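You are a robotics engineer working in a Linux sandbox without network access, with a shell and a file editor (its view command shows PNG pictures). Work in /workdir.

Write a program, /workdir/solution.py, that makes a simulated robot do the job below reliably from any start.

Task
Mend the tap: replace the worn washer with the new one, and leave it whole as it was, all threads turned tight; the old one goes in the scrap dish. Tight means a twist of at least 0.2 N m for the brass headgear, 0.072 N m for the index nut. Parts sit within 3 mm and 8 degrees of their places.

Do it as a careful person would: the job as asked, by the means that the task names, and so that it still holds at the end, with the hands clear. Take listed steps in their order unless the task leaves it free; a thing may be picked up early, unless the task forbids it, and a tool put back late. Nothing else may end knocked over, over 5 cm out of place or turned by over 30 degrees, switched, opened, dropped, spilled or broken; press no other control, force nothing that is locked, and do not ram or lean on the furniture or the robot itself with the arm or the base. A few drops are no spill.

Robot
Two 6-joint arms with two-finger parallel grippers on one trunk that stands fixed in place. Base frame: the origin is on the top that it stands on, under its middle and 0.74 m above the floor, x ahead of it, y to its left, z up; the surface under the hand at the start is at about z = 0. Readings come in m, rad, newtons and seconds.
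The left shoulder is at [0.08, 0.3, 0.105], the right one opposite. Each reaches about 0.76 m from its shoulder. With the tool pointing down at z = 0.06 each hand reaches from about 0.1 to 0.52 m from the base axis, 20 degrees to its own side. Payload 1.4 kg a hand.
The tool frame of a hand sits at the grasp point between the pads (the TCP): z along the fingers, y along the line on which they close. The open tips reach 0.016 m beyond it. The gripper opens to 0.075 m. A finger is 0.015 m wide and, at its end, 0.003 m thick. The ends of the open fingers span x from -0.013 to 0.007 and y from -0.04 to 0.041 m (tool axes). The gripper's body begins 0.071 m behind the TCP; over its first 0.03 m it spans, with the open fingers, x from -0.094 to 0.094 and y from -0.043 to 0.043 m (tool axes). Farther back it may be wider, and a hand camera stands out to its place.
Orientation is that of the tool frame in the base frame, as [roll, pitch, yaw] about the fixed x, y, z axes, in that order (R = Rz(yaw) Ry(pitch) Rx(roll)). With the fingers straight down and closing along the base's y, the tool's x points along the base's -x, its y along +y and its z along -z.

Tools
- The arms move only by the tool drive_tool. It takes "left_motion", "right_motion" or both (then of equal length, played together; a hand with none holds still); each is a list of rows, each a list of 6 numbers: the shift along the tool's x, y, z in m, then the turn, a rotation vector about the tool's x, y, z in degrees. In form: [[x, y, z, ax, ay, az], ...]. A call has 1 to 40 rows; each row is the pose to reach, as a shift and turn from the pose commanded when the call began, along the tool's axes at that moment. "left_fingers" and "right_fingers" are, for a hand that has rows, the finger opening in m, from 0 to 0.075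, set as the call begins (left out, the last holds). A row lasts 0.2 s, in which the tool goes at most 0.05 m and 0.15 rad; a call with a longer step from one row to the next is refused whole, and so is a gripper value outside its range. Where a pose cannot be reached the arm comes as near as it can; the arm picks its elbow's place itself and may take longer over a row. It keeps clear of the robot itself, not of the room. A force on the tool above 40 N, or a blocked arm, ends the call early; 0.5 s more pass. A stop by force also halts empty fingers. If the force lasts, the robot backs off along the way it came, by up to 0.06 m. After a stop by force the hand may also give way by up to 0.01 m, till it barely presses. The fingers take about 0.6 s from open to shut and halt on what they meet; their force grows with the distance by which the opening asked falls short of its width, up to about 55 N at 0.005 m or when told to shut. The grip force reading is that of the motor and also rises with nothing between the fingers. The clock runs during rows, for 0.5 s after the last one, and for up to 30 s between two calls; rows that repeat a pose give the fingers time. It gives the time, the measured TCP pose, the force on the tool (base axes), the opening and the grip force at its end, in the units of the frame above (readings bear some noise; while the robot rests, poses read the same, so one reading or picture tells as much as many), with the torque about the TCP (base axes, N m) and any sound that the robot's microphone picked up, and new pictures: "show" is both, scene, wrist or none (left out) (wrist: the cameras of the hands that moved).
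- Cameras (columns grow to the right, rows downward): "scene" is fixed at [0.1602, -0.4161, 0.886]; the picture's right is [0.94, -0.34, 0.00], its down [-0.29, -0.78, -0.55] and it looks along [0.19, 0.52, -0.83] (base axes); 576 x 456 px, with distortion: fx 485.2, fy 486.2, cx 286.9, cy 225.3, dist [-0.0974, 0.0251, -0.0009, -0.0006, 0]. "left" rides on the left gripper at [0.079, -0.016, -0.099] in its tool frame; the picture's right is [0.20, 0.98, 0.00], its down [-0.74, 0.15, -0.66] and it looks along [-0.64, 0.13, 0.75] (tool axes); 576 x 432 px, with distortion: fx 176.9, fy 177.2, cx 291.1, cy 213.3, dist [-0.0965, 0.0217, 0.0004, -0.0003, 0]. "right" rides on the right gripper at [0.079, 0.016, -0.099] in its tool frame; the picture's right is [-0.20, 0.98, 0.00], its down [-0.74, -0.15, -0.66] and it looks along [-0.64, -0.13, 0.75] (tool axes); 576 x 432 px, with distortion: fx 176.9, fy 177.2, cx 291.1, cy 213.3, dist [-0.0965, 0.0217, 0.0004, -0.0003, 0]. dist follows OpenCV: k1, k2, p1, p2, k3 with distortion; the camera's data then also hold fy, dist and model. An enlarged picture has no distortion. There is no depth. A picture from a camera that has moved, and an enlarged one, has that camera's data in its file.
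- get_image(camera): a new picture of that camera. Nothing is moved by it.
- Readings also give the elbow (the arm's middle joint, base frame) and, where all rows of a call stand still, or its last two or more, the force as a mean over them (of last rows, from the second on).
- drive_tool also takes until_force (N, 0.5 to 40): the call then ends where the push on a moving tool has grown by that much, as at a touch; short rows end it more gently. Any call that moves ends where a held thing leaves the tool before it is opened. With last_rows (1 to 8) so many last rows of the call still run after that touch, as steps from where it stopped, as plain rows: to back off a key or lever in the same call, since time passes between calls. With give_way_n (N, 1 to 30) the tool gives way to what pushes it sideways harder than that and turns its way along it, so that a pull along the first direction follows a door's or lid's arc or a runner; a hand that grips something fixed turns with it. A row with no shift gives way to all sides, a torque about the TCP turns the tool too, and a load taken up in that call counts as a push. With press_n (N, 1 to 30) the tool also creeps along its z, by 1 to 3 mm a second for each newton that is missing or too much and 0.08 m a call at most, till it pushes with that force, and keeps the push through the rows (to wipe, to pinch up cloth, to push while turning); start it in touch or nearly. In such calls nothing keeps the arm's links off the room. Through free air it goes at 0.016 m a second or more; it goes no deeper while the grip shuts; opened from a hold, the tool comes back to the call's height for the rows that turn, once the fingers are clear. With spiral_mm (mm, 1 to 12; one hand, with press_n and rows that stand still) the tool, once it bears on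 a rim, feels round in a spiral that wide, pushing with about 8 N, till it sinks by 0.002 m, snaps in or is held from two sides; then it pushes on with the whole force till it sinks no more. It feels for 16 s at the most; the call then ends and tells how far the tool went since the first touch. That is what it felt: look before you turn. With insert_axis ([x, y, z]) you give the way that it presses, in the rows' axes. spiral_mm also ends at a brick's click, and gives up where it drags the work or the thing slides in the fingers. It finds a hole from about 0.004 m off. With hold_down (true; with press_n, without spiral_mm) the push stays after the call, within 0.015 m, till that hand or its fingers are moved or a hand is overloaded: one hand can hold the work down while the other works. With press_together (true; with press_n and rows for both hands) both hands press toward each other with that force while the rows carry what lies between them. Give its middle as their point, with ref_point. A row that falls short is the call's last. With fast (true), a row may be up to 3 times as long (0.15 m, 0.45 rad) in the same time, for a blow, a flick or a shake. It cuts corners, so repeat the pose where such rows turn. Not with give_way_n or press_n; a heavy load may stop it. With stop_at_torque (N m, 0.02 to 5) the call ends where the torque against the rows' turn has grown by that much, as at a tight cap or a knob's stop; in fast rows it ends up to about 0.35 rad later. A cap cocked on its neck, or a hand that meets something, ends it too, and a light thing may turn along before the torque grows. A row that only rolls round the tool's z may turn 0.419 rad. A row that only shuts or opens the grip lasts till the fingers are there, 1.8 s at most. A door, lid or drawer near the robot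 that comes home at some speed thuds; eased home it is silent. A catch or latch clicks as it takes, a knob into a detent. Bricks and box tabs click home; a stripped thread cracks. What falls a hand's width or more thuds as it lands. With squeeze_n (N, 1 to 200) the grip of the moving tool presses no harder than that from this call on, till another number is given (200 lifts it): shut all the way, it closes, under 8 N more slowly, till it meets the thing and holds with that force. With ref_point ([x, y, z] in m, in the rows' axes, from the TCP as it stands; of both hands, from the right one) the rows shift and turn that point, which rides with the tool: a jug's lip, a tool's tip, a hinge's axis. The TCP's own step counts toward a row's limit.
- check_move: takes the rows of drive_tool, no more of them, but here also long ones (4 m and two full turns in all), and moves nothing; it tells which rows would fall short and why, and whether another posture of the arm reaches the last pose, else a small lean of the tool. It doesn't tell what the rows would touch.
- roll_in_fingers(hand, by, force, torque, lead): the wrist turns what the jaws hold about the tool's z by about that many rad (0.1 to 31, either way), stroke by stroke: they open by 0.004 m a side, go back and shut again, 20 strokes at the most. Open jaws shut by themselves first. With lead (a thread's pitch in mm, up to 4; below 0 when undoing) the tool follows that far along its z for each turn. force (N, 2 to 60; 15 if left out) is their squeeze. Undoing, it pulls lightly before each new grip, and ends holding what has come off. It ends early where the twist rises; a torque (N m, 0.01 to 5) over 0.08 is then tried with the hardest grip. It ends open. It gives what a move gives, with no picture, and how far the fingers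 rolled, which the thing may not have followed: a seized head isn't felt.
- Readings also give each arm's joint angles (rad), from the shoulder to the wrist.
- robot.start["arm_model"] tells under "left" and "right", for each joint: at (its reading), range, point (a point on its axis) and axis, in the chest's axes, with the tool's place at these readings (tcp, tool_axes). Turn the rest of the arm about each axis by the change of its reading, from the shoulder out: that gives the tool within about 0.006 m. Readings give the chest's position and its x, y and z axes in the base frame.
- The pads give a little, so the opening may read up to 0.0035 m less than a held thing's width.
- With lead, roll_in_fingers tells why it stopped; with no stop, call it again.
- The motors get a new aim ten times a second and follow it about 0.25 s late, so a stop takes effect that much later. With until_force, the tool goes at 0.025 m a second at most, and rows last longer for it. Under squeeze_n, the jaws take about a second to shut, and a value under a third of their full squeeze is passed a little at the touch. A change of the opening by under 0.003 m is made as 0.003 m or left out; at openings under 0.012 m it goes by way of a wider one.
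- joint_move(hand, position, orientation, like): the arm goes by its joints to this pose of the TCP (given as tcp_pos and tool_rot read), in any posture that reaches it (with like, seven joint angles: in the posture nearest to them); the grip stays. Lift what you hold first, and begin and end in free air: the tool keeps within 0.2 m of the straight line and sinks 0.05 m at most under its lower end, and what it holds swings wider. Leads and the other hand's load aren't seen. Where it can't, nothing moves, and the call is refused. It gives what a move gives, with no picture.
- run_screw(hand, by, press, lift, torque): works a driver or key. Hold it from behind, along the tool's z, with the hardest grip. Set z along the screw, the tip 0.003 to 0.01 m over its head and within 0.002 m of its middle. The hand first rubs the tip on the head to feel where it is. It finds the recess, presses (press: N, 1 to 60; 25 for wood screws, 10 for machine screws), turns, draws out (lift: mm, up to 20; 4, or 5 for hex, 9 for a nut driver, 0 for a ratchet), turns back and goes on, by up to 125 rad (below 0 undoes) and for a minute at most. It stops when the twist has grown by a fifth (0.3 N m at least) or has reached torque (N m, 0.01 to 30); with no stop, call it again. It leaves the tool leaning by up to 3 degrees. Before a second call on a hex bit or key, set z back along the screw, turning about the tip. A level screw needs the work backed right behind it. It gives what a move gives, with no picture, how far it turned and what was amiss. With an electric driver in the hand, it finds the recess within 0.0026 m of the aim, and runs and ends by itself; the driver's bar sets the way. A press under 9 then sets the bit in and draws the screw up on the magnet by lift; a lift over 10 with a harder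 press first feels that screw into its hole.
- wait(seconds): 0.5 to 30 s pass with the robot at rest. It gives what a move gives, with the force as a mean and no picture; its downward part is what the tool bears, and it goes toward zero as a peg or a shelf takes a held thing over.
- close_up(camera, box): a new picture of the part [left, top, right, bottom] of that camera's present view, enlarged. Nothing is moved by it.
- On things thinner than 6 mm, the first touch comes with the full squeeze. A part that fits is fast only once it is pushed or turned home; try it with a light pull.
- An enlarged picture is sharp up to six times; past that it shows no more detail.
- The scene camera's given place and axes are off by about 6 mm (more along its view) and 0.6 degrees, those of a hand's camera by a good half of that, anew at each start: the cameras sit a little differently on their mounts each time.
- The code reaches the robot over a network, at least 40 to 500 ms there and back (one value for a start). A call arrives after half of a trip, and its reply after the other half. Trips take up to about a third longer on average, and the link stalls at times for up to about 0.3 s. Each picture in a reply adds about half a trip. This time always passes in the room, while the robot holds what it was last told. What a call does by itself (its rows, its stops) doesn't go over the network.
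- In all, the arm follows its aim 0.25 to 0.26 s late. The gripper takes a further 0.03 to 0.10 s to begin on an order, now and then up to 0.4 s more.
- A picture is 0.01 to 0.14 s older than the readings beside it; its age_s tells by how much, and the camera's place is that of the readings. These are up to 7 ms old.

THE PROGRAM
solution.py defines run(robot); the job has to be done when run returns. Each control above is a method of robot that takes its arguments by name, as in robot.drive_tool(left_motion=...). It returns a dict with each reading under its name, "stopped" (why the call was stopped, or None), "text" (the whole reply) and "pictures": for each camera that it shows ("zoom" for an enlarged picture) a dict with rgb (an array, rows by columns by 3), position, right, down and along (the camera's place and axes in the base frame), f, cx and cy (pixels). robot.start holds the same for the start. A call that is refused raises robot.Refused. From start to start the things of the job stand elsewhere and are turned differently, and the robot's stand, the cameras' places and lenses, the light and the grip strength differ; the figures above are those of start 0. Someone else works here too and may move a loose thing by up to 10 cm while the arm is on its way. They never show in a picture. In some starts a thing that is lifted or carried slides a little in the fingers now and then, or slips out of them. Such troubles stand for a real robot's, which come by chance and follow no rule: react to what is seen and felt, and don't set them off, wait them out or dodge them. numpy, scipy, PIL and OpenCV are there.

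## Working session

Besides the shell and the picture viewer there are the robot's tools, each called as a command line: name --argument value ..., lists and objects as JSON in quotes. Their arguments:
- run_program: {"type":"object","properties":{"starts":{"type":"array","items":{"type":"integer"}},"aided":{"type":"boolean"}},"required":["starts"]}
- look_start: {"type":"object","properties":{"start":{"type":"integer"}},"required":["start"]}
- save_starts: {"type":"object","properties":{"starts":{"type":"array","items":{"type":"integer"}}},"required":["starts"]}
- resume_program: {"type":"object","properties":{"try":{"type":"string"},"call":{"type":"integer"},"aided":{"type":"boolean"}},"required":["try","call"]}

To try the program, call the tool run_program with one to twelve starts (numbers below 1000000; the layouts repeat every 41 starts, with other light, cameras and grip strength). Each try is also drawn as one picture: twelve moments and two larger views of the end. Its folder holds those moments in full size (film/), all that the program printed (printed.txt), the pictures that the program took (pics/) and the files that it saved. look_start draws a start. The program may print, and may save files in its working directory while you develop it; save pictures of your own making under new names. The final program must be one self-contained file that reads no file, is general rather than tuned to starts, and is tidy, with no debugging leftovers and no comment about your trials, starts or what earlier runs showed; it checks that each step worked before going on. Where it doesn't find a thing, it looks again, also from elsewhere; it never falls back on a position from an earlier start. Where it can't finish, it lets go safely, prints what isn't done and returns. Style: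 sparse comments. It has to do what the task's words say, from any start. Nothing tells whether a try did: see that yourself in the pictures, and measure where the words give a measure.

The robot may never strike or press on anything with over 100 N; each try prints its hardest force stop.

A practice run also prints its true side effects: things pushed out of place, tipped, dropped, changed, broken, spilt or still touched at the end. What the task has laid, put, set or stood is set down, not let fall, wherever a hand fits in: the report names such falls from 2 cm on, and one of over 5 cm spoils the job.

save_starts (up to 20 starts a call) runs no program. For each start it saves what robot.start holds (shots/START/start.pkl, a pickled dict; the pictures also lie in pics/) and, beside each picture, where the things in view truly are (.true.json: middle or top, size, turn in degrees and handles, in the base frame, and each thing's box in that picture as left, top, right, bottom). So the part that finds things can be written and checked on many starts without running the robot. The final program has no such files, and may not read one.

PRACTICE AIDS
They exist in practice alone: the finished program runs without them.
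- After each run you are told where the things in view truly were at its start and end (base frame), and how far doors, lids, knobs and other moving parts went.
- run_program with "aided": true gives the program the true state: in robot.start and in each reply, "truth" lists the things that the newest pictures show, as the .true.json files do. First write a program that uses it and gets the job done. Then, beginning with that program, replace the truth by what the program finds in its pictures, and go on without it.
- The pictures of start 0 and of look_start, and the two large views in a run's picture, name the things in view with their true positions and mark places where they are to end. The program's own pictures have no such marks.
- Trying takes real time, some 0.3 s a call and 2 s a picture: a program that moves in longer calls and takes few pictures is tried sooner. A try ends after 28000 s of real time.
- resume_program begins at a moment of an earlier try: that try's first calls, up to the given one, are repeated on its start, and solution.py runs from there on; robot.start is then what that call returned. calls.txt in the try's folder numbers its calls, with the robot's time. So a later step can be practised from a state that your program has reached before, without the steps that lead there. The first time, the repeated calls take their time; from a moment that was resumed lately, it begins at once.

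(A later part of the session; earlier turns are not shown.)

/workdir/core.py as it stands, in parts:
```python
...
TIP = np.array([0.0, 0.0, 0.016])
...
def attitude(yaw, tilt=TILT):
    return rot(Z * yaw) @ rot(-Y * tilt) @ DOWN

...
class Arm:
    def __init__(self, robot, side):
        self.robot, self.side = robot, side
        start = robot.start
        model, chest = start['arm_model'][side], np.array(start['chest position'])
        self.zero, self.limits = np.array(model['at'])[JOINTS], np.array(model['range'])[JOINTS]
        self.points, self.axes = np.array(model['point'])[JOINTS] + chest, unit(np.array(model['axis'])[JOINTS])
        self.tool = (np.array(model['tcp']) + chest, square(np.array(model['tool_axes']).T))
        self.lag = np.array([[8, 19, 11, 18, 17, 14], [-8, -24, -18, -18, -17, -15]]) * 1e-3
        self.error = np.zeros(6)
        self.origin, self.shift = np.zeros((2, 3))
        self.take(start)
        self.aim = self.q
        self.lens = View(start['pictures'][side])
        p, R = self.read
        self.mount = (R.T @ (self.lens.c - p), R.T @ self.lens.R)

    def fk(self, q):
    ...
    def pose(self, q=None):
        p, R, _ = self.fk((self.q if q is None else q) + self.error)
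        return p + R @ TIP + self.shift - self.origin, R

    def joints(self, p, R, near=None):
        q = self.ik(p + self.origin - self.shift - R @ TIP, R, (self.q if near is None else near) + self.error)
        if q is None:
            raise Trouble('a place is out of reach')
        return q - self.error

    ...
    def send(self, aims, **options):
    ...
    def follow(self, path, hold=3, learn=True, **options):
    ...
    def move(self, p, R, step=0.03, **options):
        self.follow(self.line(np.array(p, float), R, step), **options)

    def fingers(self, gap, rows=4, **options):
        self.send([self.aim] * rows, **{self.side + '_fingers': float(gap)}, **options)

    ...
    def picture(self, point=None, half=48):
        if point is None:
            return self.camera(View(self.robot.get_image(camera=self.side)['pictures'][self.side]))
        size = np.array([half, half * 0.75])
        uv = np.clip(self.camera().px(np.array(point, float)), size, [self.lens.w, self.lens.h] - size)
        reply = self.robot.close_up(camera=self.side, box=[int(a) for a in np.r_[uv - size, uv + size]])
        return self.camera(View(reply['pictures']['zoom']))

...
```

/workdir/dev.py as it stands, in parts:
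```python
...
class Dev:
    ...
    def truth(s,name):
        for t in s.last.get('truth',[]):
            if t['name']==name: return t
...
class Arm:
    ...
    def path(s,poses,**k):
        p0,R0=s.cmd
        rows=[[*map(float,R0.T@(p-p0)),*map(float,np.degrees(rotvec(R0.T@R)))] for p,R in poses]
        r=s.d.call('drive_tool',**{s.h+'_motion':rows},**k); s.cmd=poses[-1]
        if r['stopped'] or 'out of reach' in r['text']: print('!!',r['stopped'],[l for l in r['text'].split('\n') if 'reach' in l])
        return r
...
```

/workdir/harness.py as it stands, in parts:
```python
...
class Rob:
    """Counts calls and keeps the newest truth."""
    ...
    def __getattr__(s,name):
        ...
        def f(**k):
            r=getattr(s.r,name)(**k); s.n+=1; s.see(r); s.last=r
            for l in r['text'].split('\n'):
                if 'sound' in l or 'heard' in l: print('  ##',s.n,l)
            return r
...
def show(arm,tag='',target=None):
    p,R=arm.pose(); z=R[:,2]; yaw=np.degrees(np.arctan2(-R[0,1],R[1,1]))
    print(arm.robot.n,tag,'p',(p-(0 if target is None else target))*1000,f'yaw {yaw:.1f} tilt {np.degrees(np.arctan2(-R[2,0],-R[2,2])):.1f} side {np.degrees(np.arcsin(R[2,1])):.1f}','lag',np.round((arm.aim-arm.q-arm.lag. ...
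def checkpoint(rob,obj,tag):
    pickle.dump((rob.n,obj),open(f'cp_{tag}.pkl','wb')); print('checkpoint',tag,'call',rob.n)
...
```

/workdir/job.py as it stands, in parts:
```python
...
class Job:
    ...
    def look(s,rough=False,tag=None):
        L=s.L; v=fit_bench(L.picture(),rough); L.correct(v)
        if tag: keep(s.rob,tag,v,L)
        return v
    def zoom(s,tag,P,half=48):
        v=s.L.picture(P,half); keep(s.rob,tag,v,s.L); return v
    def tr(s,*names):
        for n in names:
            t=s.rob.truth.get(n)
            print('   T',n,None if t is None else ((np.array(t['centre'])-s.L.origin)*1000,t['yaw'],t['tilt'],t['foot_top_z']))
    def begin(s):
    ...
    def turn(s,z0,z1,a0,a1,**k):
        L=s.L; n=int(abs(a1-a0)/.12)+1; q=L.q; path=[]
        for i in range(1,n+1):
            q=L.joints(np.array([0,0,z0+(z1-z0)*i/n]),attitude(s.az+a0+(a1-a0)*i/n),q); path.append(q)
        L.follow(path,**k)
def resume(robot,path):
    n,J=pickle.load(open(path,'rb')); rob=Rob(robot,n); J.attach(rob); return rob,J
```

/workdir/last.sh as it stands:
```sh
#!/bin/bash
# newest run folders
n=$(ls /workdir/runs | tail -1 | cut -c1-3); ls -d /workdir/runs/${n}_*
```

```bash
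cd /workdir && python3 - <<'E'
s=open('core.py').read()
s=s.replace("""        self.error = np.zeros(6)
""","""        self.kick = np.abs(self.lag) * 1.5
        self.error = np.zeros(6)
""")
s=s.replace("""    def fingers(self,""","""    def trim(self, p, side=0.0005, height=0.0006, tries=10):
        use = [0, 1, 3]
        for n in range(tries + 1):
            e = p - self.pose()[0]
            if np.hypot(*e[:2]) < side and abs(e[2]) < height or n == tries:
                return n
            _, R, J = self.fk(self.q + self.error)
            J = (J[:3] + np.cross(J[3:].T, R @ TIP).T)[:, use]
            want = np.zeros(6)
            want[use] = np.linalg.solve(J, e)
            want[use] *= np.abs(want[use]) * np.linalg.norm(J, axis=0) > np.array([side, height, side]) * 0.55
            way, before = (want < 0).astype(int), self.q
            rest = before + self.lag.mean(0)
            pulse = np.sign(want) * (self.kick[way, range(6)] + 1.2 * np.abs(want))
            self.send([rest + pulse] * 2 + [rest])
            short = (want - (self.q - before)) * np.sign(want)
            stuck = (want != 0) & (short > 0.7 * np.abs(want))
            self.kick[way, range(6)] += np.where(stuck, 0.1 * self.kick[way, range(6)], np.clip(0.6 * short, -0.004, 0.003))

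    def lower(self, z, rows=4, **options):
        q = self.q.copy()
        for _ in range(3):
            dz = self.pose(q + np.eye(6)[1] * 1e-4)[0][2] - self.pose(q)[0][2]
            q[1] += (z - self.pose(q)[0][2]) / dz * 1e-4
        self.follow([self.q + (q - self.q) * (k + 1) / rows for k in range(rows)], **options)

    def above(self, p, R, height):
        q = self.joints(np.array(p, float), R)
        q[1] -= height / np.hypot(*(p + self.origin - self.points[1])[:2])
        return self.pose(q)

    def fingers(self,""")
open('core.py','w').write(s)
E
cat > solution.py <<'E'
import sys; sys.path.insert(0,'/workdir')
from job import *
def run(robot):
    rob=Rob(robot); J=Job(rob); L=J.L; J.begin(); A=np.radians(50)
    z=.1365; P=np.array([0,0,z])
    p,R=L.above(P,attitude(J.az-A),.018)
    L.move(p,R,left_fingers=.032); J.look(); show(L,'above',p); print('trim',L.trim(p,height=.002)); show(L,'above',p)
    checkpoint(rob,J,'above')
    L.lower(z+.001); show(L,'down'); print('trim',L.trim(P,.001)); show(L,'down'); J.look(); show(L,'down'); J.zoom('down',[0,0,.13]); J.tr('index nut')
    for i in range(4):
        L.fingers(0,rows=6,squeeze_n=20); show(L,'grip')
        if i==0: J.zoom('grip',[0,0,.13]); checkpoint(rob,J,'grip')
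        if i==0:
            for a in range(6):
                J.turn(z,z,-A+a*.03,-A+(a+1)*.03,learn=False); show(L,'step')
            J.turn(z,z+.0005,-A+.18,A,learn=False)
        else: J.turn(z,z+.0005,-A,A,learn=False)
        show(L,'turned'); J.zoom('turned',[0,0,.13]); J.tr('index nut','cross handle','brass headgear')
        L.fingers(.03); J.turn(z,z,A,-A); show(L,'back'); print('trim',L.trim(P,.001,.001))
    checkpoint(rob,J,'four')
E
```

```text
(no output)
```

run_program --starts '[0]' --aided true

```text
start 0: the program ran to its end; ended at 99 s after 48 calls; force stops 0; side effects: none; picture: runs/013_start0/film.png
truly, at the start (base frame, m): new washer middle [0.433, -0.032, 0.029], turned -34.0 degrees; brass headgear middle [0.375, 0.1, 0.1], turned -90.0 degrees; chrome shroud middle [0.375, 0.1, 0.086], turned -90.0 degrees; cross handle middle [0.375, 0.1, 0.121], turned -90.0 degrees; marker ring middle [0.375, 0.1, 0.129], turned -90.0 degrees; index nut middle [0.375, 0.1, 0.139], turned -90.0 degrees; tap scrap top [0.375, 0.275, 0.013], turned -90.0 degrees; red shorts middle [0.411, -0.294, 0.033], its own corners (two of the hem, then the upper outer ends) [[0.363, -0.284, 0.001], [0.369, -0.402, 0.001], [0.478, -0.414, 0.005], [0.504, -0.266, 0.003]], the middle of its top edge [0.433, -0.371, 0.001], 18% lying open; scrap dish middle [0.375, 0.275, 0.02], turned -90.0 degrees; spare tap body middle [0.358, 0.1, 0.039], turned -90.0 degrees; tap mending board middle [0.345, 0.1, 0.005], turned -90.0 degrees; teal t-shirt middle [0.419, 0.525, 0.035], its own corners (two of the hem, then the upper outer ends) [[0.338, 0.53, 0.002], [0.414, 0.548, 0.001], [0.435, 0.427, 0.001], [0.358, 0.598, 0.003]], the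 middle of its top edge [0.511, 0.472, 0.002], 17% lying open; tea towel middle [0.722, -0.261, 0.191], its own corners [[0.856, -0.25, 0.088], [0.611, -0.25, 0.066], [0.593, -0.272, 0.082], [0.833, -0.266, 0.065]], 10% lying open; tap leaflet middle [0.673, 0.097, 0.133], turned -91.0 degrees; tea towel middle [0.784, -0.259, -0.104], its own corners [[0.927, -0.249, -0.205], [0.661, -0.246, -0.229], [0.642, -0.265, -0.205], [0.913, -0.268, -0.225]], 10% lying open
truly, at the end (base frame, m): new washer middle [0.433, -0.032, 0.029], turned -34.0 degrees; brass headgear middle [0.375, 0.1, 0.102], turned -58.0 degrees; chrome shroud middle [0.375, 0.1, 0.088], turned -58.0 degrees; cross handle middle [0.375, 0.1, 0.123], turned -57.0 degrees; marker ring middle [0.375, 0.1, 0.131], turned -56.0 degrees; index nut middle [0.375, 0.1, 0.141], turned -55.0 degrees; tap scrap top [0.375, 0.275, 0.013], turned -90.0 degrees; spare tap body middle [0.358, 0.1, 0.039], turned -90.0 degrees; tap mending board middle [0.345, 0.1, 0.005], turned -90.0 degrees; red shorts middle [0.411, -0.294, 0.033], its own corners (two of the hem, then the upper outer ends) [[0.363, -0.284, 0.001], [0.369, -0.402, 0.001], [0.478, -0.414, 0.004], [0.504, -0.266, 0.003]], the middle of its top edge [0.433, -0.371, 0.001], 18% lying open; scrap dish middle [0.375, 0.275, 0.02], turned -90.0 degrees; tap leaflet middle [0.673, 0.097, 0.133], turned -91.0 degrees; tea towel middle [0.722, -0.261, 0.191], its own corners [[0.856, -0.25, 0.088], [0.611, -0.25, 0.066], [0.593, -0.272, 0.082], [0.833, -0.266, 0.065]], 10% lying open; teal t-shirt middle [0.419, 0.525, 0.035], its own corners (two of the hem, then the upper outer ends) [[0.338, 0.53, 0.002], [0.414, 0.548, 0.001], [0.435, 0.427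, 0.001], [0.358, 0.598, 0.003]], the middle of its top edge [0.511, 0.472, 0.002], 17% lying open
    0.88 136.05] yaw 17.4 tilt 15.1 side 0.2 lag [ 2. -1. -2.  4. -3.  5.] F [-0.7  2.   0. ] T [-0.03  0.02 -0.01] gap 19.1 15.6
   T index nut (array([  0.,   0., 139.]), 10.0, 0, [0.132, 0.146])
   T cross handle (array([  0.,   0., 121.]), 9.0, 0, [0.115, 0.127])
   T brass headgear (array([  0.,   0., 100.]), 8.0, 0, [0.059, 0.141])
33 back p [ -0.69   0.35 135.6 ] yaw -82.4 tilt 14.6 side -0.3 lag [-1. -4.  3. -6. -1. -1.] F [-1.3  0.2 -0.6] T [ 0.03 -0.02  0.02] gap 30.2 0.0
trim 0
34 grip p [  1.97   0.16 135.79] yaw -82.4 tilt 14.7 side 0.3 lag [-1. -4.  4.  3. -7.  0.] F [-0.4 -1.   0.7] T [ 0.02 -0.05  0.  ] gap 19.4 16.7
35 turned p [  2.     0.93 136.1 ] yaw 17.3 tilt 15.5 side 0.1 lag [ 1.  0. -4.  9. -7.  7.] F [-0.3  0.7  0. ] T [-0.01  0.06 -0.07] gap 19.4 16.3
   T index nut (array([  0.,   0., 140.]), 109.0, 0, [0.133, 0.147])
   T cross handle (array([  0.,   0., 122.]), 108.0, 0, [0.116, 0.128])
   T brass headgear (array([  0.,   0., 101.]), 107.0, 0, [0.06, 0.142])
38 back p [ -0.8   -0.32 136.  ] yaw -82.5 tilt 14.9 side -0.1 lag [-2.  0. -2. -0. -0. -1.] F [0.6 0.4 0.4] T [-0.01  0.02  0.02] gap 30.2 0.1
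trim 0
39 grip p [  1.95   0.04 136.  ] yaw -82.4 tilt 14.9 side 0.5 lag [-0. -0. -2.  8. -6.  1.] F [ 1.4 -0.5  0.4] T [0.07 0.01 0.01] gap 19.1 16.3
40 turned p [  2.3    1.01 136.58] yaw 17.2 tilt 15.4 side -0.0 lag [ 3.  1. -3.  9. -3. 10.] F [-0.2 -0.5  0.8] T [ 0.02  0.04 -0.08] gap 19.1 16.3
   T index nut (array([  0.,   0., 140.]), -154.0, 0, [0.133, 0.147])
   T cross handle (array([  0.,   0., 122.]), -155.0, 0, [0.116, 0.128])
   T brass headgear (array([  0.,   0., 101.]), -156.0, 0, [0.06, 0.142])
43 back p [ -0.77  -0.62 136.18] yaw -82.4 tilt 14.9 side -0.1 lag [-2. -0. -0. -0. -0. -2.] F [-1.1  0.1 -1. ] T [0.01 0.03 0.03] gap 30.2 0.1
trim 0
44 grip p [  2.06  -0.52 136.23] yaw -82.3 tilt 15.0 side 0.6 lag [-2.  0. -2. 10. -8. -2.] F [ 0.7 -0.8  0.2] T [0.05 0.03 0.  ] gap 18.8 16.6
45 turned p [  2.88   1.12 136.75] yaw 17.3 tilt 15.8 side 0.0 lag [ 2.  2. -5. 12. -9.  9.] F [-1.4  1.8  0. ] T [ 0.02 -0.04 -0.01] gap 18.8 16.6
   T index nut (array([  0.,   0., 141.]), -55.0, 0, [0.134, 0.148])
   T cross handle (array([  0.,   0., 123.]), -57.0, 0, [0.117, 0.129])
   T brass headgear (array([  0.,   0., 102.]), -58.0, 0, [0.061, 0.143])
48 back p [ -0.48  -0.49 136.09] yaw -82.5 tilt 14.9 side -0.1 lag [-2. -1.  1. -1. -1. -1.] F [-0.4 -0.4 -1.2] T [ 0.   -0.02  0.  ] gap 29.9 0.1
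trim 0
checkpoint four call 48
```

```bash
cd /workdir && head -20 $(./last.sh)/printed.txt
```

```text
calibrated True
12 above p [ 1.4   0.55 -2.86] yaw -81.9 tilt 16.8 side 1.8 lag [ 1. -1. -7.  5. -3. -5.] F [-0.3 -1.1 -1.1] T [ 0.06 -0.02  0.06] gap 32.2 0.1
trim 5
17 above p [-0.21  0.08 -1.15] yaw -82.1 tilt 16.8 side 1.9 lag [ 1. -1.  0. -0.  0. -0.] F [-0.2  0.2 -0.5] T [-0.03  0.02  0.01] gap 32.2 0.1
checkpoint above call 17
18 down p [ -0.51   0.44 139.95] yaw -82.1 tilt 15.5 side 0.2 lag [ 0.  6. -0.  0. -0.  0.] F [-0.8  0.4 -0.6] T [ 0.02  0.03 -0.02] gap 32.2 0.0
trim 1
19 down p [ -0.45  -0.12 135.94] yaw -82.2 tilt 15.0 side -0.2 lag [ -1. -11.   0.  -0.  -0.  -0.] F [ 0.5 -0.1  0.4] T [-0.01 -0.02  0.02] gap 32.2 0.2
20 down p [ -0.07   0.23 135.69] yaw -82.1 tilt 15.0 side -0.2 lag [ -1. -11.   0.  -0.  -0.  -0.] F [ 0.5 -0.1  0.4] T [-0.01 -0.02  0.02] gap 32.2 0.2
   T index nut (array([  0.,   0., 139.]), -90.0, 0, [0.132, 0.146])
22 grip p [  1.3    0.55 135.77] yaw -82.0 tilt 15.0 side 0.1 lag [ -0. -11.  -0.   4.  -4.   0.] F [ 1.2 -0.1  0.3] T [ 0.05  0.05 -0.04] gap 19.1 15.7
checkpoint grip call 23
24 step p [  1.33   0.68 135.63] yaw -81.1 tilt 15.0 side 0.0 lag [ 3. -4.  2. -0.  1. 10.] F [-0.8 -0.4  0.3] T [ 0.03  0.08 -0.04] gap 19.1 16.4
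25 step p [  1.15   0.49 135.68] yaw -79.1 tilt 14.9 side 0.1 lag [ 1. -3.  1.  1. -2.  4.] F [0.2 0.8 0.4] T [0.01 0.05 0.01] gap 19.1 16.1
26 step p [  1.08   0.32 135.65] yaw -77.6 tilt 14.9 side 0.2 lag [ 1. -1. -2.  4. -2.  7.] F [-0.9  2.  -0.6] T [-0.08 -0.02 -0.03] gap 19.1 16.5
27 step p [  1.39   0.8  135.69] yaw -75.8 tilt 14.9 side 0.1 lag [ 3. -3.  0.  1. -1.  7.] F [ 0.3 -0.2  0.5] T [-0.03 -0.07 -0.02] gap 19.1 15.9
28 step p [  1.45   0.78 135.76] yaw -74.1 tilt 15.1 side 0.3 lag [ 3.  1. -5.  6. -1.  7.] F [-0.8  0.3 -0.4] T [-0.02 -0.08  0.  ] gap 19.1 16.6
29 step p [  1.42   0.76 135.83] yaw -72.5 tilt 15.0 side 0.2 lag [ 3. -1. -1.  3. -0.  9.] F [ 0.8  0.7 -0.2] T [0.01 0.04 0.03] gap 19.1 15.8
30 turned p [  1.     0.88 136.05] yaw 17.4 tilt 15.1 side 0.2 lag [ 2. -1. -2.  4. -3.  5.] F [-0.7  2.   0. ] T [-0.03  0.02 -0.01] gap 19.1 15.6
   T index nut (array([  0.,   0., 139.]), 10.0, 0, [0.132, 0.146])
```

```bash
cd /workdir && cat > solution.py <<'E'
import sys; sys.path.insert(0,'/workdir')
from job import *
def run(robot):
    rob,J=resume(robot,'/workdir/runs/013_start0/cp_above.pkl'); L=J.L; A=np.radians(50)
    z=.1365; P=np.array([0,0,z])
    L.move([0,0,.155],attitude(J.az+A)); L.move(P+Z*.002,attitude(J.az+A),step=.006); L.trim(P); J.look(); L.trim(P)
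    L.fingers(0,rows=6,squeeze_n=50); show(L,'grip')
    q=L.q
    for a in np.arange(2,60,3):
        q=L.joints(P,attitude(J.az+A-np.radians(a)),q); L.send([q+L.lag.mean(0)]*6)
        p,R=L.pose(); yaw=np.degrees(np.arctan2(-R[0,1],R[1,1])-J.az-A)
        L.picture([0,0,.13],100)
        print(f'cmd {-a:.0f} hand {yaw:.1f} Tz {L.torque[2]:.2f} lag5 {(L.aim-L.q)[5]*1000:.0f}',[rob.truth[n]['yaw'] for n in ('index nut','marker ring','cross handle','chrome shroud','brass headgear')])
        if abs(L.torque[2])>.9: break
    print(L.reply['text'])
E
```

```text
(no output)
```

resume_program --try "013_start0" --call 17 --aided true

```text
start 0: the program ran to its end; ended at 90 s after 50 calls; force stops 0; side effects: tap index is still touched; picture: runs/014_start0/film.png
truly, at the start (base frame, m): new washer middle [0.433, -0.032, 0.029], turned -34.0 degrees; brass headgear middle [0.375, 0.1, 0.1], turned -90.0 degrees; chrome shroud middle [0.375, 0.1, 0.086], turned -90.0 degrees; cross handle middle [0.375, 0.1, 0.121], turned -90.0 degrees; marker ring middle [0.375, 0.1, 0.129], turned -90.0 degrees; index nut middle [0.375, 0.1, 0.139], turned -90.0 degrees; tap scrap top [0.375, 0.275, 0.013], turned -90.0 degrees; red shorts middle [0.411, -0.294, 0.033], its own corners (two of the hem, then the upper outer ends) [[0.363, -0.284, 0.001], [0.369, -0.402, 0.001], [0.478, -0.414, 0.005], [0.504, -0.266, 0.003]], the middle of its top edge [0.433, -0.371, 0.001], 18% lying open; scrap dish middle [0.375, 0.275, 0.02], turned -90.0 degrees; spare tap body middle [0.358, 0.1, 0.039], turned -90.0 degrees; tap mending board middle [0.345, 0.1, 0.005], turned -90.0 degrees; teal t-shirt middle [0.419, 0.525, 0.035], its own corners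 (two of the hem, then the upper outer ends) [[0.338, 0.53, 0.002], [0.414, 0.548, 0.001], [0.435, 0.427, 0.001], [0.358, 0.598, 0.003]], the middle of its top edge [0.511, 0.472, 0.002], 17% lying open; tea towel middle [0.722, -0.261, 0.191], its own corners [[0.856, -0.25, 0.088], [0.611, -0.25, 0.066], [0.593, -0.272, 0.082], [0.833, -0.266, 0.065]], 10% lying open; tap leaflet middle [0.673, 0.097, 0.133], turned -91.0 degrees; tea towel middle [0.784, -0.259, -0.104], its own corners [[0.927, -0.249, -0.205], [0.661, -0.246, -0.229], [0.642, -0.265, -0.205], [0.913, -0.268, -0.225]], 10% lying open
truly, at the end (base frame, m): new washer middle [0.433, -0.032, 0.029], turned -34.0 degrees; brass headgear middle [0.375, 0.1, 0.1], turned -101.0 degrees; chrome shroud middle [0.375, 0.1, 0.086], turned -101.0 degrees; cross handle middle [0.375, 0.1, 0.121], turned -110.0 degrees; marker ring middle [0.375, 0.1, 0.129], turned -110.0 degrees; index nut middle [0.375, 0.1, 0.139], turned -132.0 degrees; tap scrap top [0.375, 0.275, 0.013], turned -90.0 degrees; spare tap body middle [0.358, 0.1, 0.039], turned -90.0 degrees; tap mending board middle [0.345, 0.1, 0.005], turned -90.0 degrees; red shorts middle [0.411, -0.294, 0.033], its own corners (two of the hem, then the upper outer ends) [[0.363, -0.284, 0.001], [0.369, -0.402, 0.001], [0.478, -0.414, 0.004], [0.504, -0.266, 0.003]], the middle of its top edge [0.433, -0.371, 0.001], 18% lying open; scrap dish middle [0.375, 0.275, 0.02], turned -90.0 degrees; tap leaflet middle [0.673, 0.097, 0.133], turned -91.0 degrees; tea towel middle [0.722, -0.261, 0.191], its own corners [[0.856, -0.25, 0.088], [0.611, -0.25, 0.066], [0.593, -0.272, 0.082], [0.833, -0.266, 0.065]], 10% lying open; teal t-shirt middle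 [0.419, 0.525, 0.035], its own corners (two of the hem, then the upper outer ends) [[0.338, 0.53, 0.002], [0.414, 0.548, 0.001], [0.435, 0.427, 0.001], [0.358, 0.598, 0.003]], the middle of its top edge [0.511, 0.472, 0.002], 17% lying open
27 grip p [ -0.42   0.67 136.66] yaw 17.2 tilt 14.7 side 1.1 lag [ 0. -0.  0. -7. -2.  0.] F [-0.8  0.8  0.5] T [-0.03  0.01  0.04] gap 18.6 55.0
cmd -2 hand -0.8 Tz 0.08 lag5 -22 [-90.0, -90.0, -90.0, -90.0, -90.0]
cmd -5 hand -3.7 Tz 0.08 lag5 -24 [-93.0, -93.0, -93.0, -93.0, -93.0]
cmd -8 hand -6.7 Tz 0.14 lag5 -24 [-96.0, -95.0, -95.0, -94.0, -94.0]
cmd -11 hand -9.7 Tz 0.15 lag5 -25 [-99.0, -96.0, -96.0, -94.0, -94.0]
cmd -14 hand -12.5 Tz 0.15 lag5 -26 [-101.0, -96.0, -96.0, -95.0, -95.0]
cmd -17 hand -15.7 Tz 0.16 lag5 -23 [-104.0, -97.0, -97.0, -95.0, -95.0]
cmd -20 hand -18.5 Tz 0.17 lag5 -26 [-107.0, -98.0, -98.0, -96.0, -96.0]
cmd -23 hand -21.4 Tz 0.22 lag5 -29 [-109.0, -99.0, -99.0, -96.0, -96.0]
cmd -26 hand -24.3 Tz 0.20 lag5 -31 [-112.0, -100.0, -100.0, -97.0, -97.0]
cmd -29 hand -27.1 Tz 0.24 lag5 -32 [-114.0, -101.0, -101.0, -97.0, -97.0]
cmd -32 hand -29.8 Tz 0.29 lag5 -38 [-117.0, -102.0, -102.0, -98.0, -98.0]
cmd -35 hand -32.8 Tz 0.28 lag5 -37 [-119.0, -103.0, -103.0, -98.0, -98.0]
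cmd -38 hand -35.6 Tz 0.37 lag5 -42 [-121.0, -104.0, -104.0, -98.0, -98.0]
cmd -41 hand -38.4 Tz 0.32 lag5 -44 [-123.0, -105.0, -104.0, -99.0, -99.0]
cmd -44 hand -41.2 Tz 0.39 lag5 -48 [-125.0, -106.0, -105.0, -99.0, -99.0]
cmd -47 hand -44.4 Tz 0.33 lag5 -43 [-127.0, -107.0, -106.0, -100.0, -100.0]
cmd -50 hand -46.9 Tz 0.38 lag5 -53 [-128.0, -108.0, -107.0, -100.0, -100.0]
cmd -53 hand -49.9 Tz 0.40 lag5 -53 [-130.0, -109.0, -108.0, -100.0, -100.0]
cmd -56 hand -53.2 Tz 0.36 lag5 -49 [-131.0, -110.0, -109.0, -101.0, -101.0]
cmd -59 hand -56.2 Tz 0.29 lag5 -49 [-132.0, -110.0, -110.0, -101.0, -101.0]
t: 89.6
left_tcp_pos: [0.3734, 0.1016, 0.1509]
left_tool_rot: [-3.14, 0.25, 2.437]
left_contact_force: [1.2, -1.1, 2.0]
left_mean force: [1.42, -1.1, 1.73]
left_ft_torque: [0.01, 0.13, 0.29]
left_finger_gap: 0.0188
left_grasp_force: 55.3
left_joint angles: [0.564, 0.33, 0.0, 1.323, 1.243, 1.534, -0.136]
left_elbow: [0.149, 0.244, 0.3549]
right_tcp_pos: [0.3921, -0.2914, 0.2266]
right_tool_rot: [3.138, 0.45, 3.14]
right_contact_force: [0.2, 0.8, -0.1]
right_mean force: [-0.28, -0.42, -0.11]
right_ft_torque: [0.03, 0.02, 0.02]
right_finger_gap: 0.0751
right_grasp_force: 0.0
right_joint angles: [0.028, 0.049, 0.0, 1.384, 1.258, 1.581, 0.026]
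right_elbow: [0.0932, -0.299, 0.3691]
left joints allow a turn about the tool's z of: [1.92, -2.269]
chest position: [0.0, 0.0002, 0.1049]
chest axes: [[1.0, 0.0, 0.0], [0.0, 1.0, 0.0], [0.0, 0.0, 1.0]]
```

```bash
cd /workdir && cat > solution.py <<'E'
import sys; sys.path.insert(0,'/workdir')
from job import *
def run(robot):
    rob,J=resume(robot,'/workdir/runs/013_start0/cp_above.pkl'); L=J.L; A=0-J.az
    z=.1165; P=np.array([0,0,z])
    L.move([0,0,.155],attitude(J.az+A),left_fingers=.075); J.look(); L.move(P+Z*.002,attitude(J.az+A),step=.01); L.trim(P); J.look(); L.trim(P)
    L.fingers(0,rows=6,squeeze_n=40); show(L,'grip'); J.zoom('grip',[0,0,.12],70)
    q=L.q
    for a in list(np.arange(2,40,3))+list(np.arange(35,-30,-5)):
        q=L.joints(P,attitude(J.az+A-np.radians(a)),q); L.send([q+L.lag.mean(0)]*6)
        p,R=L.pose(); yaw=np.degrees(np.arctan2(-R[0,1],R[1,1])-J.az-A)
        L.picture([0,0,.13],100)
        print(f'cmd {-a:.0f} hand {yaw:.1f} Tz {L.torque[2]:.2f} lag5 {(L.aim-L.q)[5]*1000:.0f}',[rob.truth[n]['yaw'] for n in ('index nut','marker ring','cross handle','chrome shroud','brass headgear')])
E
```

```text
(no output)
```

resume_program --try "013_start0" --call 17 --aided true

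```text
start 0: the program ran to its end; ended at 97 s after 59 calls; force stops 0; side effects: tap handle is still touched; picture: runs/015_start0/film.png
truly, at the start (base frame, m): new washer middle [0.433, -0.032, 0.029], turned -34.0 degrees; brass headgear middle [0.375, 0.1, 0.1], turned -90.0 degrees; chrome shroud middle [0.375, 0.1, 0.086], turned -90.0 degrees; cross handle middle [0.375, 0.1, 0.121], turned -90.0 degrees; marker ring middle [0.375, 0.1, 0.129], turned -90.0 degrees; index nut middle [0.375, 0.1, 0.139], turned -90.0 degrees; tap scrap top [0.375, 0.275, 0.013], turned -90.0 degrees; red shorts middle [0.411, -0.294, 0.033], its own corners (two of the hem, then the upper outer ends) [[0.363, -0.284, 0.001], [0.369, -0.402, 0.001], [0.478, -0.414, 0.005], [0.504, -0.266, 0.003]], the middle of its top edge [0.433, -0.371, 0.001], 18% lying open; scrap dish middle [0.375, 0.275, 0.02], turned -90.0 degrees; spare tap body middle [0.358, 0.1, 0.039], turned -90.0 degrees; tap mending board middle [0.345, 0.1, 0.005], turned -90.0 degrees; teal t-shirt middle [0.419, 0.525, 0.035], its own corners (two of the hem, then the upper outer ends) [[0.338, 0.53, 0.002], [0.414, 0.548, 0.001], [0.435, 0.427, 0.001], [0.358, 0.598, 0.003]], the middle of its top edge [0.511, 0.472, 0.002], 17% lying open; tea towel middle [0.722, -0.261, 0.191], its own corners [[0.856, -0.25, 0.088], [0.611, -0.25, 0.066], [0.593, -0.272, 0.082], [0.833, -0.266, 0.065]], 10% lying open; tap leaflet middle [0.673, 0.097, 0.133], turned -91.0 degrees; tea towel middle [0.784, -0.259, -0.104], its own corners [[0.927, -0.249, -0.205], [0.661, -0.246, -0.229], [0.642, -0.265, -0.205], [0.913, -0.268, -0.225]], 10% lying open
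truly, at the end (base frame, m): new washer middle [0.433, -0.032, 0.029], turned -34.0 degrees; brass headgear middle [0.375, 0.1, 0.1], turned -95.0 degrees; chrome shroud middle [0.375, 0.1, 0.086], turned -95.0 degrees; cross handle middle [0.375, 0.1, 0.121], turned -66.0 degrees; marker ring middle [0.375, 0.101, 0.129], turned -66.0 degrees; index nut middle [0.375, 0.1, 0.139], turned -63.0 degrees; tap scrap top [0.375, 0.275, 0.013], turned -90.0 degrees; spare tap body middle [0.358, 0.1, 0.039], turned -90.0 degrees; tap mending board middle [0.345, 0.1, 0.005], turned -90.0 degrees; red shorts middle [0.411, -0.294, 0.033], its own corners (two of the hem, then the upper outer ends) [[0.363, -0.284, 0.001], [0.369, -0.402, 0.001], [0.478, -0.414, 0.004], [0.504, -0.266, 0.003]], the middle of its top edge [0.433, -0.371, 0.001], 18% lying open; scrap dish middle [0.375, 0.275, 0.02], turned -90.0 degrees; tap leaflet middle [0.673, 0.097, 0.133], turned -91.0 degrees; tea towel middle [0.722, -0.261, 0.191], its own corners [[0.856, -0.25, 0.088], [0.611, -0.25, 0.066], [0.593, -0.272, 0.082], [0.833, -0.266, 0.065]], 10% lying open; teal t-shirt middle [0.419, 0.525, 0.035], its own corners (two of the hem, then the upper outer ends) [[0.338, 0.53, 0.002], [0.414, 0.548, 0.001], [0.435, 0.427, 0.001], [0.358, 0.598, 0.003]], the middle of its top edge [0.511, 0.472, 0.002], 17% lying open
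23 grip p [  0.37   0.35 116.69] yaw -0.1 tilt 14.4 side 0.6 lag [ 2. -0.  0. -9. -0.  0.] F [1.1 0.3 0.7] T [-0.03  0.02 -0.01] gap 56.0 35.7
cmd -2 hand -0.8 Tz 0.09 lag5 -21 [-90.0, -91.0, -91.0, -90.0, -90.0]
cmd -5 hand -3.5 Tz 0.11 lag5 -25 [-93.0, -93.0, -93.0, -93.0, -93.0]
cmd -8 hand -6.5 Tz 0.16 lag5 -25 [-96.0, -96.0, -96.0, -95.0, -95.0]
cmd -11 hand -9.2 Tz 0.19 lag5 -31 [-98.0, -99.0, -99.0, -96.0, -96.0]
cmd -14 hand -12.2 Tz 0.18 lag5 -30 [-101.0, -102.0, -102.0, -96.0, -96.0]
cmd -17 hand -15.1 Tz 0.18 lag5 -31 [-103.0, -105.0, -105.0, -97.0, -97.0]
cmd -20 hand -18.0 Tz 0.21 lag5 -33 [-106.0, -108.0, -108.0, -97.0, -97.0]
cmd -23 hand -21.1 Tz 0.19 lag5 -31 [-109.0, -111.0, -111.0, -97.0, -97.0]
cmd -26 hand -23.9 Tz 0.23 lag5 -36 [-111.0, -114.0, -114.0, -98.0, -98.0]
cmd -29 hand -26.8 Tz 0.22 lag5 -36 [-114.0, -117.0, -117.0, -98.0, -98.0]
cmd -32 hand -30.0 Tz 0.23 lag5 -33 [-117.0, -120.0, -120.0, -98.0, -98.0]
cmd -35 hand -32.9 Tz 0.25 lag5 -34 [-119.0, -123.0, -123.0, -99.0, -99.0]
cmd -38 hand -35.7 Tz 0.23 lag5 -39 [-122.0, -126.0, -126.0, -99.0, -99.0]
cmd -35 hand -36.0 Tz -0.03 lag5 17 [-122.0, -126.0, -126.0, -99.0, -99.0]
cmd -30 hand -32.6 Tz -0.27 lag5 44 [-118.0, -123.0, -123.0, -99.0, -99.0]
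cmd -25 hand -27.4 Tz -0.22 lag5 42 [-113.0, -117.0, -117.0, -98.0, -98.0]
cmd -20 hand -22.3 Tz -0.25 lag5 38 [-108.0, -112.0, -112.0, -98.0, -98.0]
cmd -15 hand -17.3 Tz -0.20 lag5 40 [-103.0, -107.0, -107.0, -97.0, -97.0]
cmd -10 hand -12.2 Tz -0.17 lag5 39 [-99.0, -102.0, -102.0, -97.0, -97.0]
cmd -5 hand -7.0 Tz -0.20 lag5 36 [-93.0, -97.0, -97.0, -97.0, -97.0]
cmd 0 hand -1.9 Tz -0.19 lag5 35 [-88.0, -92.0, -92.0, -96.0, -96.0]
cmd 5 hand 3.2 Tz -0.11 lag5 32 [-83.0, -87.0, -87.0, -96.0, -96.0]
cmd 10 hand 8.5 Tz -0.13 lag5 27 [-78.0, -81.0, -81.0, -96.0, -96.0]
cmd 15 hand 13.7 Tz -0.08 lag5 24 [-72.0, -76.0, -76.0, -96.0, -96.0]
cmd 20 hand 18.7 Tz -0.12 lag5 25 [-68.0, -71.0, -71.0, -95.0, -95.0]
cmd 25 hand 23.9 Tz -0.04 lag5 22 [-63.0, -66.0, -66.0, -95.0, -95.0]
```

```bash
cd /workdir && cat > solution.py <<'E'
import sys; sys.path.insert(0,'/workdir')
from job import *
def run(robot):
    rob,J=resume(robot,'/workdir/runs/013_start0/cp_above.pkl'); L=J.L; A=0-J.az
    z=.1165; P=np.array([0,0,z])
    L.move([0,0,.155],attitude(J.az+A),left_fingers=.075); J.look(); L.move(P+Z*.002,attitude(J.az+A),step=.01); L.trim(P); J.look(); L.trim(P)
    for k in range(2):
        L.fingers(0,rows=6,squeeze_n=200); show(L,'grip')
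        q=L.q
        for a in np.arange(3,97,6):
            q=L.joints(P,attitude(J.az+A-np.radians(a)),q); L.send([q+L.lag.mean(0)]*6)
            p,R=L.pose(); yaw=np.degrees(np.arctan2(-R[0,1],R[1,1])-J.az-A)
            L.picture([0,0,.13],100)
            print(f'cmd {-a:.0f} hand {yaw:.1f} Tz {L.torque[2]:.2f} lag {np.round((L.aim-L.q)*1000)}',[int(rob.truth[n]['yaw']) for n in ('index nut','cross handle','brass headgear')])
            if abs(L.torque[2])>1.2: return
        L.send([L.q+L.lag.mean(0)]*3); L.fingers(.075); L.move([0,0,.135],L.pose()[1]); J.turn(.135,.135,A-1.6,A); L.move(P+Z*.002,attitude(J.az+A),step=.01); L.trim(P)
E
```

```text
(no output)
```

resume_program --try "013_start0" --call 17 --aided true

```text
start 0: the program ran to its end; ended at 156 s after 97 calls; force stops 0; side effects: none; picture: runs/016_start0/film.png
truly, at the start (base frame, m): new washer middle [0.433, -0.032, 0.029], turned -34.0 degrees; brass headgear middle [0.375, 0.1, 0.1], turned -90.0 degrees; chrome shroud middle [0.375, 0.1, 0.086], turned -90.0 degrees; cross handle middle [0.375, 0.1, 0.121], turned -90.0 degrees; marker ring middle [0.375, 0.1, 0.129], turned -90.0 degrees; index nut middle [0.375, 0.1, 0.139], turned -90.0 degrees; tap scrap top [0.375, 0.275, 0.013], turned -90.0 degrees; red shorts middle [0.411, -0.294, 0.033], its own corners (two of the hem, then the upper outer ends) [[0.363, -0.284, 0.001], [0.369, -0.402, 0.001], [0.478, -0.414, 0.005], [0.504, -0.266, 0.003]], the middle of its top edge [0.433, -0.371, 0.001], 18% lying open; scrap dish middle [0.375, 0.275, 0.02], turned -90.0 degrees; spare tap body middle [0.358, 0.1, 0.039], turned -90.0 degrees; tap mending board middle [0.345, 0.1, 0.005], turned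 -90.0 degrees; teal t-shirt middle [0.419, 0.525, 0.035], its own corners (two of the hem, then the upper outer ends) [[0.338, 0.53, 0.002], [0.414, 0.548, 0.001], [0.435, 0.427, 0.001], [0.358, 0.598, 0.003]], the middle of its top edge [0.511, 0.472, 0.002], 17% lying open; tea towel middle [0.722, -0.261, 0.191], its own corners [[0.856, -0.25, 0.088], [0.611, -0.25, 0.066], [0.593, -0.272, 0.082], [0.833, -0.266, 0.065]], 10% lying open; tap leaflet middle [0.673, 0.097, 0.133], turned -91.0 degrees; tea towel middle [0.784, -0.259, -0.104], its own corners [[0.927, -0.249, -0.205], [0.661, -0.246, -0.229], [0.642, -0.265, -0.205], [0.913, -0.268, -0.225]], 10% lying open
truly, at the end (base frame, m): new washer middle [0.433, -0.032, 0.029], turned -34.0 degrees; brass headgear middle [0.375, 0.1, 0.1], turned -106.0 degrees; chrome shroud middle [0.375, 0.1, 0.086], turned -107.0 degrees; cross handle middle [0.376, 0.1, 0.121], turned 119.0 degrees; marker ring middle [0.376, 0.1, 0.129], turned 119.0 degrees; index nut middle [0.375, 0.1, 0.139], turned 130.0 degrees; tap scrap top [0.375, 0.275, 0.013], turned -90.0 degrees; spare tap body middle [0.359, 0.1, 0.039], turned -90.0 degrees; tap mending board middle [0.345, 0.1, 0.005], turned -90.0 degrees; red shorts middle [0.411, -0.294, 0.033], its own corners (two of the hem, then the upper outer ends) [[0.363, -0.284, 0.001], [0.369, -0.402, 0.001], [0.478, -0.414, 0.004], [0.504, -0.266, 0.003]], the middle of its top edge [0.433, -0.371, 0.001], 18% lying open; scrap dish middle [0.375, 0.275, 0.02], turned -90.0 degrees; tap leaflet middle [0.673, 0.097, 0.133], turned -91.0 degrees; tea towel middle [0.722, -0.261, 0.191], its own corners [[0.856, -0.25, 0.088], [0.611, -0.25, 0.066], [0.593, -0.272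, 0.082], [0.833, -0.266, 0.065]], 10% lying open; teal t-shirt middle [0.419, 0.525, 0.035], its own corners (two of the hem, then the upper outer ends) [[0.338, 0.53, 0.002], [0.414, 0.548, 0.001], [0.435, 0.427, 0.001], [0.358, 0.598, 0.003]], the middle of its top edge [0.511, 0.472, 0.002], 17% lying open
-24.7 Tz 0.27 lag [ -1. -21.  25. -26. -18. -38.] [-113, -115, -98]
cmd -33 hand -30.8 Tz 0.26 lag [ -2. -22.  25. -25. -20. -37.] [-119, -121, -98]
cmd -39 hand -36.5 Tz 0.29 lag [ -2. -21.  24. -23. -23. -42.] [-124, -127, -99]
cmd -45 hand -42.3 Tz 0.34 lag [ -3. -19.  21. -19. -25. -47.] [-130, -132, -100]
cmd -51 hand -48.2 Tz 0.31 lag [ -3. -16.  17. -13. -25. -49.] [-136, -138, -100]
cmd -57 hand -54.0 Tz 0.38 lag [ -4. -12.  11.  -7. -28. -53.] [-141, -144, -101]
cmd -63 hand -59.8 Tz 0.42 lag [ -4.  -7.   4.   0. -26. -57.] [-147, -150, -101]
cmd -69 hand -65.9 Tz 0.41 lag [ -2.  -2.  -5.   9. -23. -54.] [-152, -156, -102]
cmd -75 hand -71.7 Tz 0.49 lag [ -2.   4. -13.  18. -20. -59.] [-158, -162, -102]
cmd -81 hand -77.3 Tz 0.48 lag [ -2.  11. -22.  29. -17. -67.] [-163, -167, -103]
cmd -87 hand -83.3 Tz 0.50 lag [ -0.  12. -24.  28. -15. -65.] [-168, -172, -103]
cmd -93 hand -89.3 Tz 0.51 lag [ -2.  12. -24.  28. -15. -68.] [-172, -177, -104]
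67 grip p [  0.02   0.41 116.02] yaw -0.2 tilt 14.5 side 0.7 lag [ 0.  1.  0. -7. -3. -0.] F [-1.3  0.8  0.5] T [0.12 0.01 0.03] gap 55.7 55.1
cmd -3 hand -0.9 Tz 0.21 lag [ -1. -20.  21. -26. -14. -36.] [-173, -178, -104]
cmd -9 hand -5.1 Tz 0.48 lag [ -2. -25.  27. -32. -23. -67.] [-177, 178, -104]
cmd -15 hand -11.1 Tz 0.50 lag [ -1. -25.  28. -30. -25. -66.] [179, 173, -104]
cmd -21 hand -17.8 Tz 0.44 lag [ -1. -27.  29. -24. -23. -53.] [175, 170, -105]
!! stopped in row 5 (left hand): the held thing left the tool; the commanded pose is now the measured one []
cmd -27 hand -26.9 Tz -0.03 lag [ -7. -25.  25.  14.  11. -12.] [177, 171, -103]
cmd -33 hand -31.7 Tz 0.11 lag [ -7. -25.  25.   9.   8. -34.] [177, 171, -103]
cmd -39 hand -35.9 Tz 0.30 lag [ -9. -25.  25.   8.   1. -65.] [175, 169, -103]
cmd -45 hand -41.3 Tz 0.50 lag [ -8. -23.  22.  10.   2. -76.] [171, 164, -103]
cmd -51 hand -47.1 Tz 0.49 lag [ -9. -21.  18.  11.   3. -81.] [166, 159, -104]
cmd -57 hand -53.0 Tz 0.51 lag [ -9. -17.  14.  12.   5. -83.] [161, 153, -104]
cmd -63 hand -59.1 Tz 0.56 lag [-10. -13.   8.  15.   8. -82.] [155, 147, -104]
cmd -69 hand -65.0 Tz 0.50 lag [ -9.  -7.   0.  19.  11. -85.] [150, 141, -105]
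cmd -75 hand -70.9 Tz 0.49 lag [-11.  -4.  -4.  22.  11. -88.] [145, 136, -105]
cmd -81 hand -77.1 Tz 0.51 lag [ -9.  -7.   0.  13.  16. -83.] [140, 130, -105]
cmd -87 hand -82.9 Tz 0.53 lag [ -9.  -5.  -1.  11.  16. -87.] [135, 124, -106]
cmd -93 hand -88.6 Tz 0.58 lag [ -9. -11.   8.  -1.  15. -92.] [131, 120, -106]
```

```bash
cd /workdir && head -22 $(./last.sh)/printed.txt
```

```text
23 grip p [  0.37   0.35 116.69] yaw -0.1 tilt 14.4 side 0.6 lag [ 2. -0.  0. -9. -0.  0.] F [1.1 0.3 0.7] T [-0.03  0.02 -0.01] gap 55.7 54.8
cmd -3 hand -1.8 Tz 0.10 lag [ -1. -20.  23. -26.  -8. -21.] [-91, -92, -91]
cmd -9 hand -7.4 Tz 0.18 lag [ -0. -23.  28. -30. -12. -28.] [-97, -97, -96]
cmd -15 hand -13.3 Tz 0.20 lag [ -1. -19.  21. -23. -14. -30.] [-102, -103, -97]
cmd -21 hand -18.8 Tz 0.24 lag [ -2. -20.  24. -25. -18. -39.] [-107, -109, -97]
cmd -27 hand -24.7 Tz 0.27 lag [ -1. -21.  25. -26. -18. -38.] [-113, -115, -98]
cmd -33 hand -30.8 Tz 0.26 lag [ -2. -22.  25. -25. -20. -37.] [-119, -121, -98]
cmd -39 hand -36.5 Tz 0.29 lag [ -2. -21.  24. -23. -23. -42.] [-124, -127, -99]
cmd -45 hand -42.3 Tz 0.34 lag [ -3. -19.  21. -19. -25. -47.] [-130, -132, -100]
cmd -51 hand -48.2 Tz 0.31 lag [ -3. -16.  17. -13. -25. -49.] [-136, -138, -100]
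cmd -57 hand -54.0 Tz 0.38 lag [ -4. -12.  11.  -7. -28. -53.] [-141, -144, -101]
cmd -63 hand -59.8 Tz 0.42 lag [ -4.  -7.   4.   0. -26. -57.] [-147, -150, -101]
cmd -69 hand -65.9 Tz 0.41 lag [ -2.  -2.  -5.   9. -23. -54.] [-152, -156, -102]
cmd -75 hand -71.7 Tz 0.49 lag [ -2.   4. -13.  18. -20. -59.] [-158, -162, -102]
cmd -81 hand -77.3 Tz 0.48 lag [ -2.  11. -22.  29. -17. -67.] [-163, -167, -103]
cmd -87 hand -83.3 Tz 0.50 lag [ -0.  12. -24.  28. -15. -65.] [-168, -172, -103]
cmd -93 hand -89.3 Tz 0.51 lag [ -2.  12. -24.  28. -15. -68.] [-172, -177, -104]
67 grip p [  0.02   0.41 116.02] yaw -0.2 tilt 14.5 side 0.7 lag [ 0.  1.  0. -7. -3. -0.] F [-1.3  0.8  0.5] T [0.12 0.01 0.03] gap 55.7 55.1
cmd -3 hand -0.9 Tz 0.21 lag [ -1. -20.  21. -26. -14. -36.] [-173, -178, -104]
cmd -9 hand -5.1 Tz 0.48 lag [ -2. -25.  27. -32. -23. -67.] [-177, 178, -104]
cmd -15 hand -11.1 Tz 0.50 lag [ -1. -25.  28. -30. -25. -66.] [179, 173, -104]
cmd -21 hand -17.8 Tz 0.44 lag [ -1. -27.  29. -24. -23. -53.] [175, 170, -105]
```

```bash
cd /workdir && python3 - <<'E'
s=open('harness.py').read()
s=s.replace("""                if 'sound' in l or 'heard' in l: print('  ##',s.n,l)""","""                if name in ('drive_tool','wait','joint_move') and not l.startswith(('t:','left_','right_','chest','left joints','right joints')) and l.strip(): print('  ##',s.n,l[:200])""")
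open('harness.py','w').write(s)
E
cat > solution.py <<'E'
import sys; sys.path.insert(0,'/workdir')
from job import *
def run(robot):
    rob,J=resume(robot,'/workdir/runs/013_start0/cp_four.pkl'); L=J.L; A=np.radians(50)
    z=.1385
    for i in range(12):
        L.trim(np.array([0,0,z]),.001,.0008)
        L.fingers(0,rows=4,squeeze_n=45)
        J.turn(z,z+.0005,-A,A,learn=False); z+=.0005
        p0=L.pose()[0]; q0=L.q.copy(); up=L.aim.copy(); up[1]-=.06
        L.send([up]*5); p1=L.pose()[0]; L.picture([0,0,.1],100)
        print(i,'rise',(p1-p0)*1000,L.force,[(int(rob.truth[n]['yaw']),rob.truth[n]['foot_top_z'][1],rob.truth[n]['tilt']) for n in ('index nut','cross handle','brass headgear')])
        if p1[2]-p0[2]>.005: break
        L.send([q0+L.lag.mean(0)]*3)
        L.fingers(.03); J.turn(z,z,A,-A)
    checkpoint(rob,J,'free')
    J.zoom('free',[0,0,.1],80)
    L.move([0,0,.19],attitude(J.az+A,.26),step=.01); show(L,'up'); J.zoom('up',[0,0,.1],80); J.tr(*rob.truth.keys()&{'index nut','brass headgear','worn washer','chrome shroud'})
    print(list(rob.truth))
    rob.get_image(camera='scene')
    checkpoint(rob,J,'up')
E
```

```text
(no output)
```

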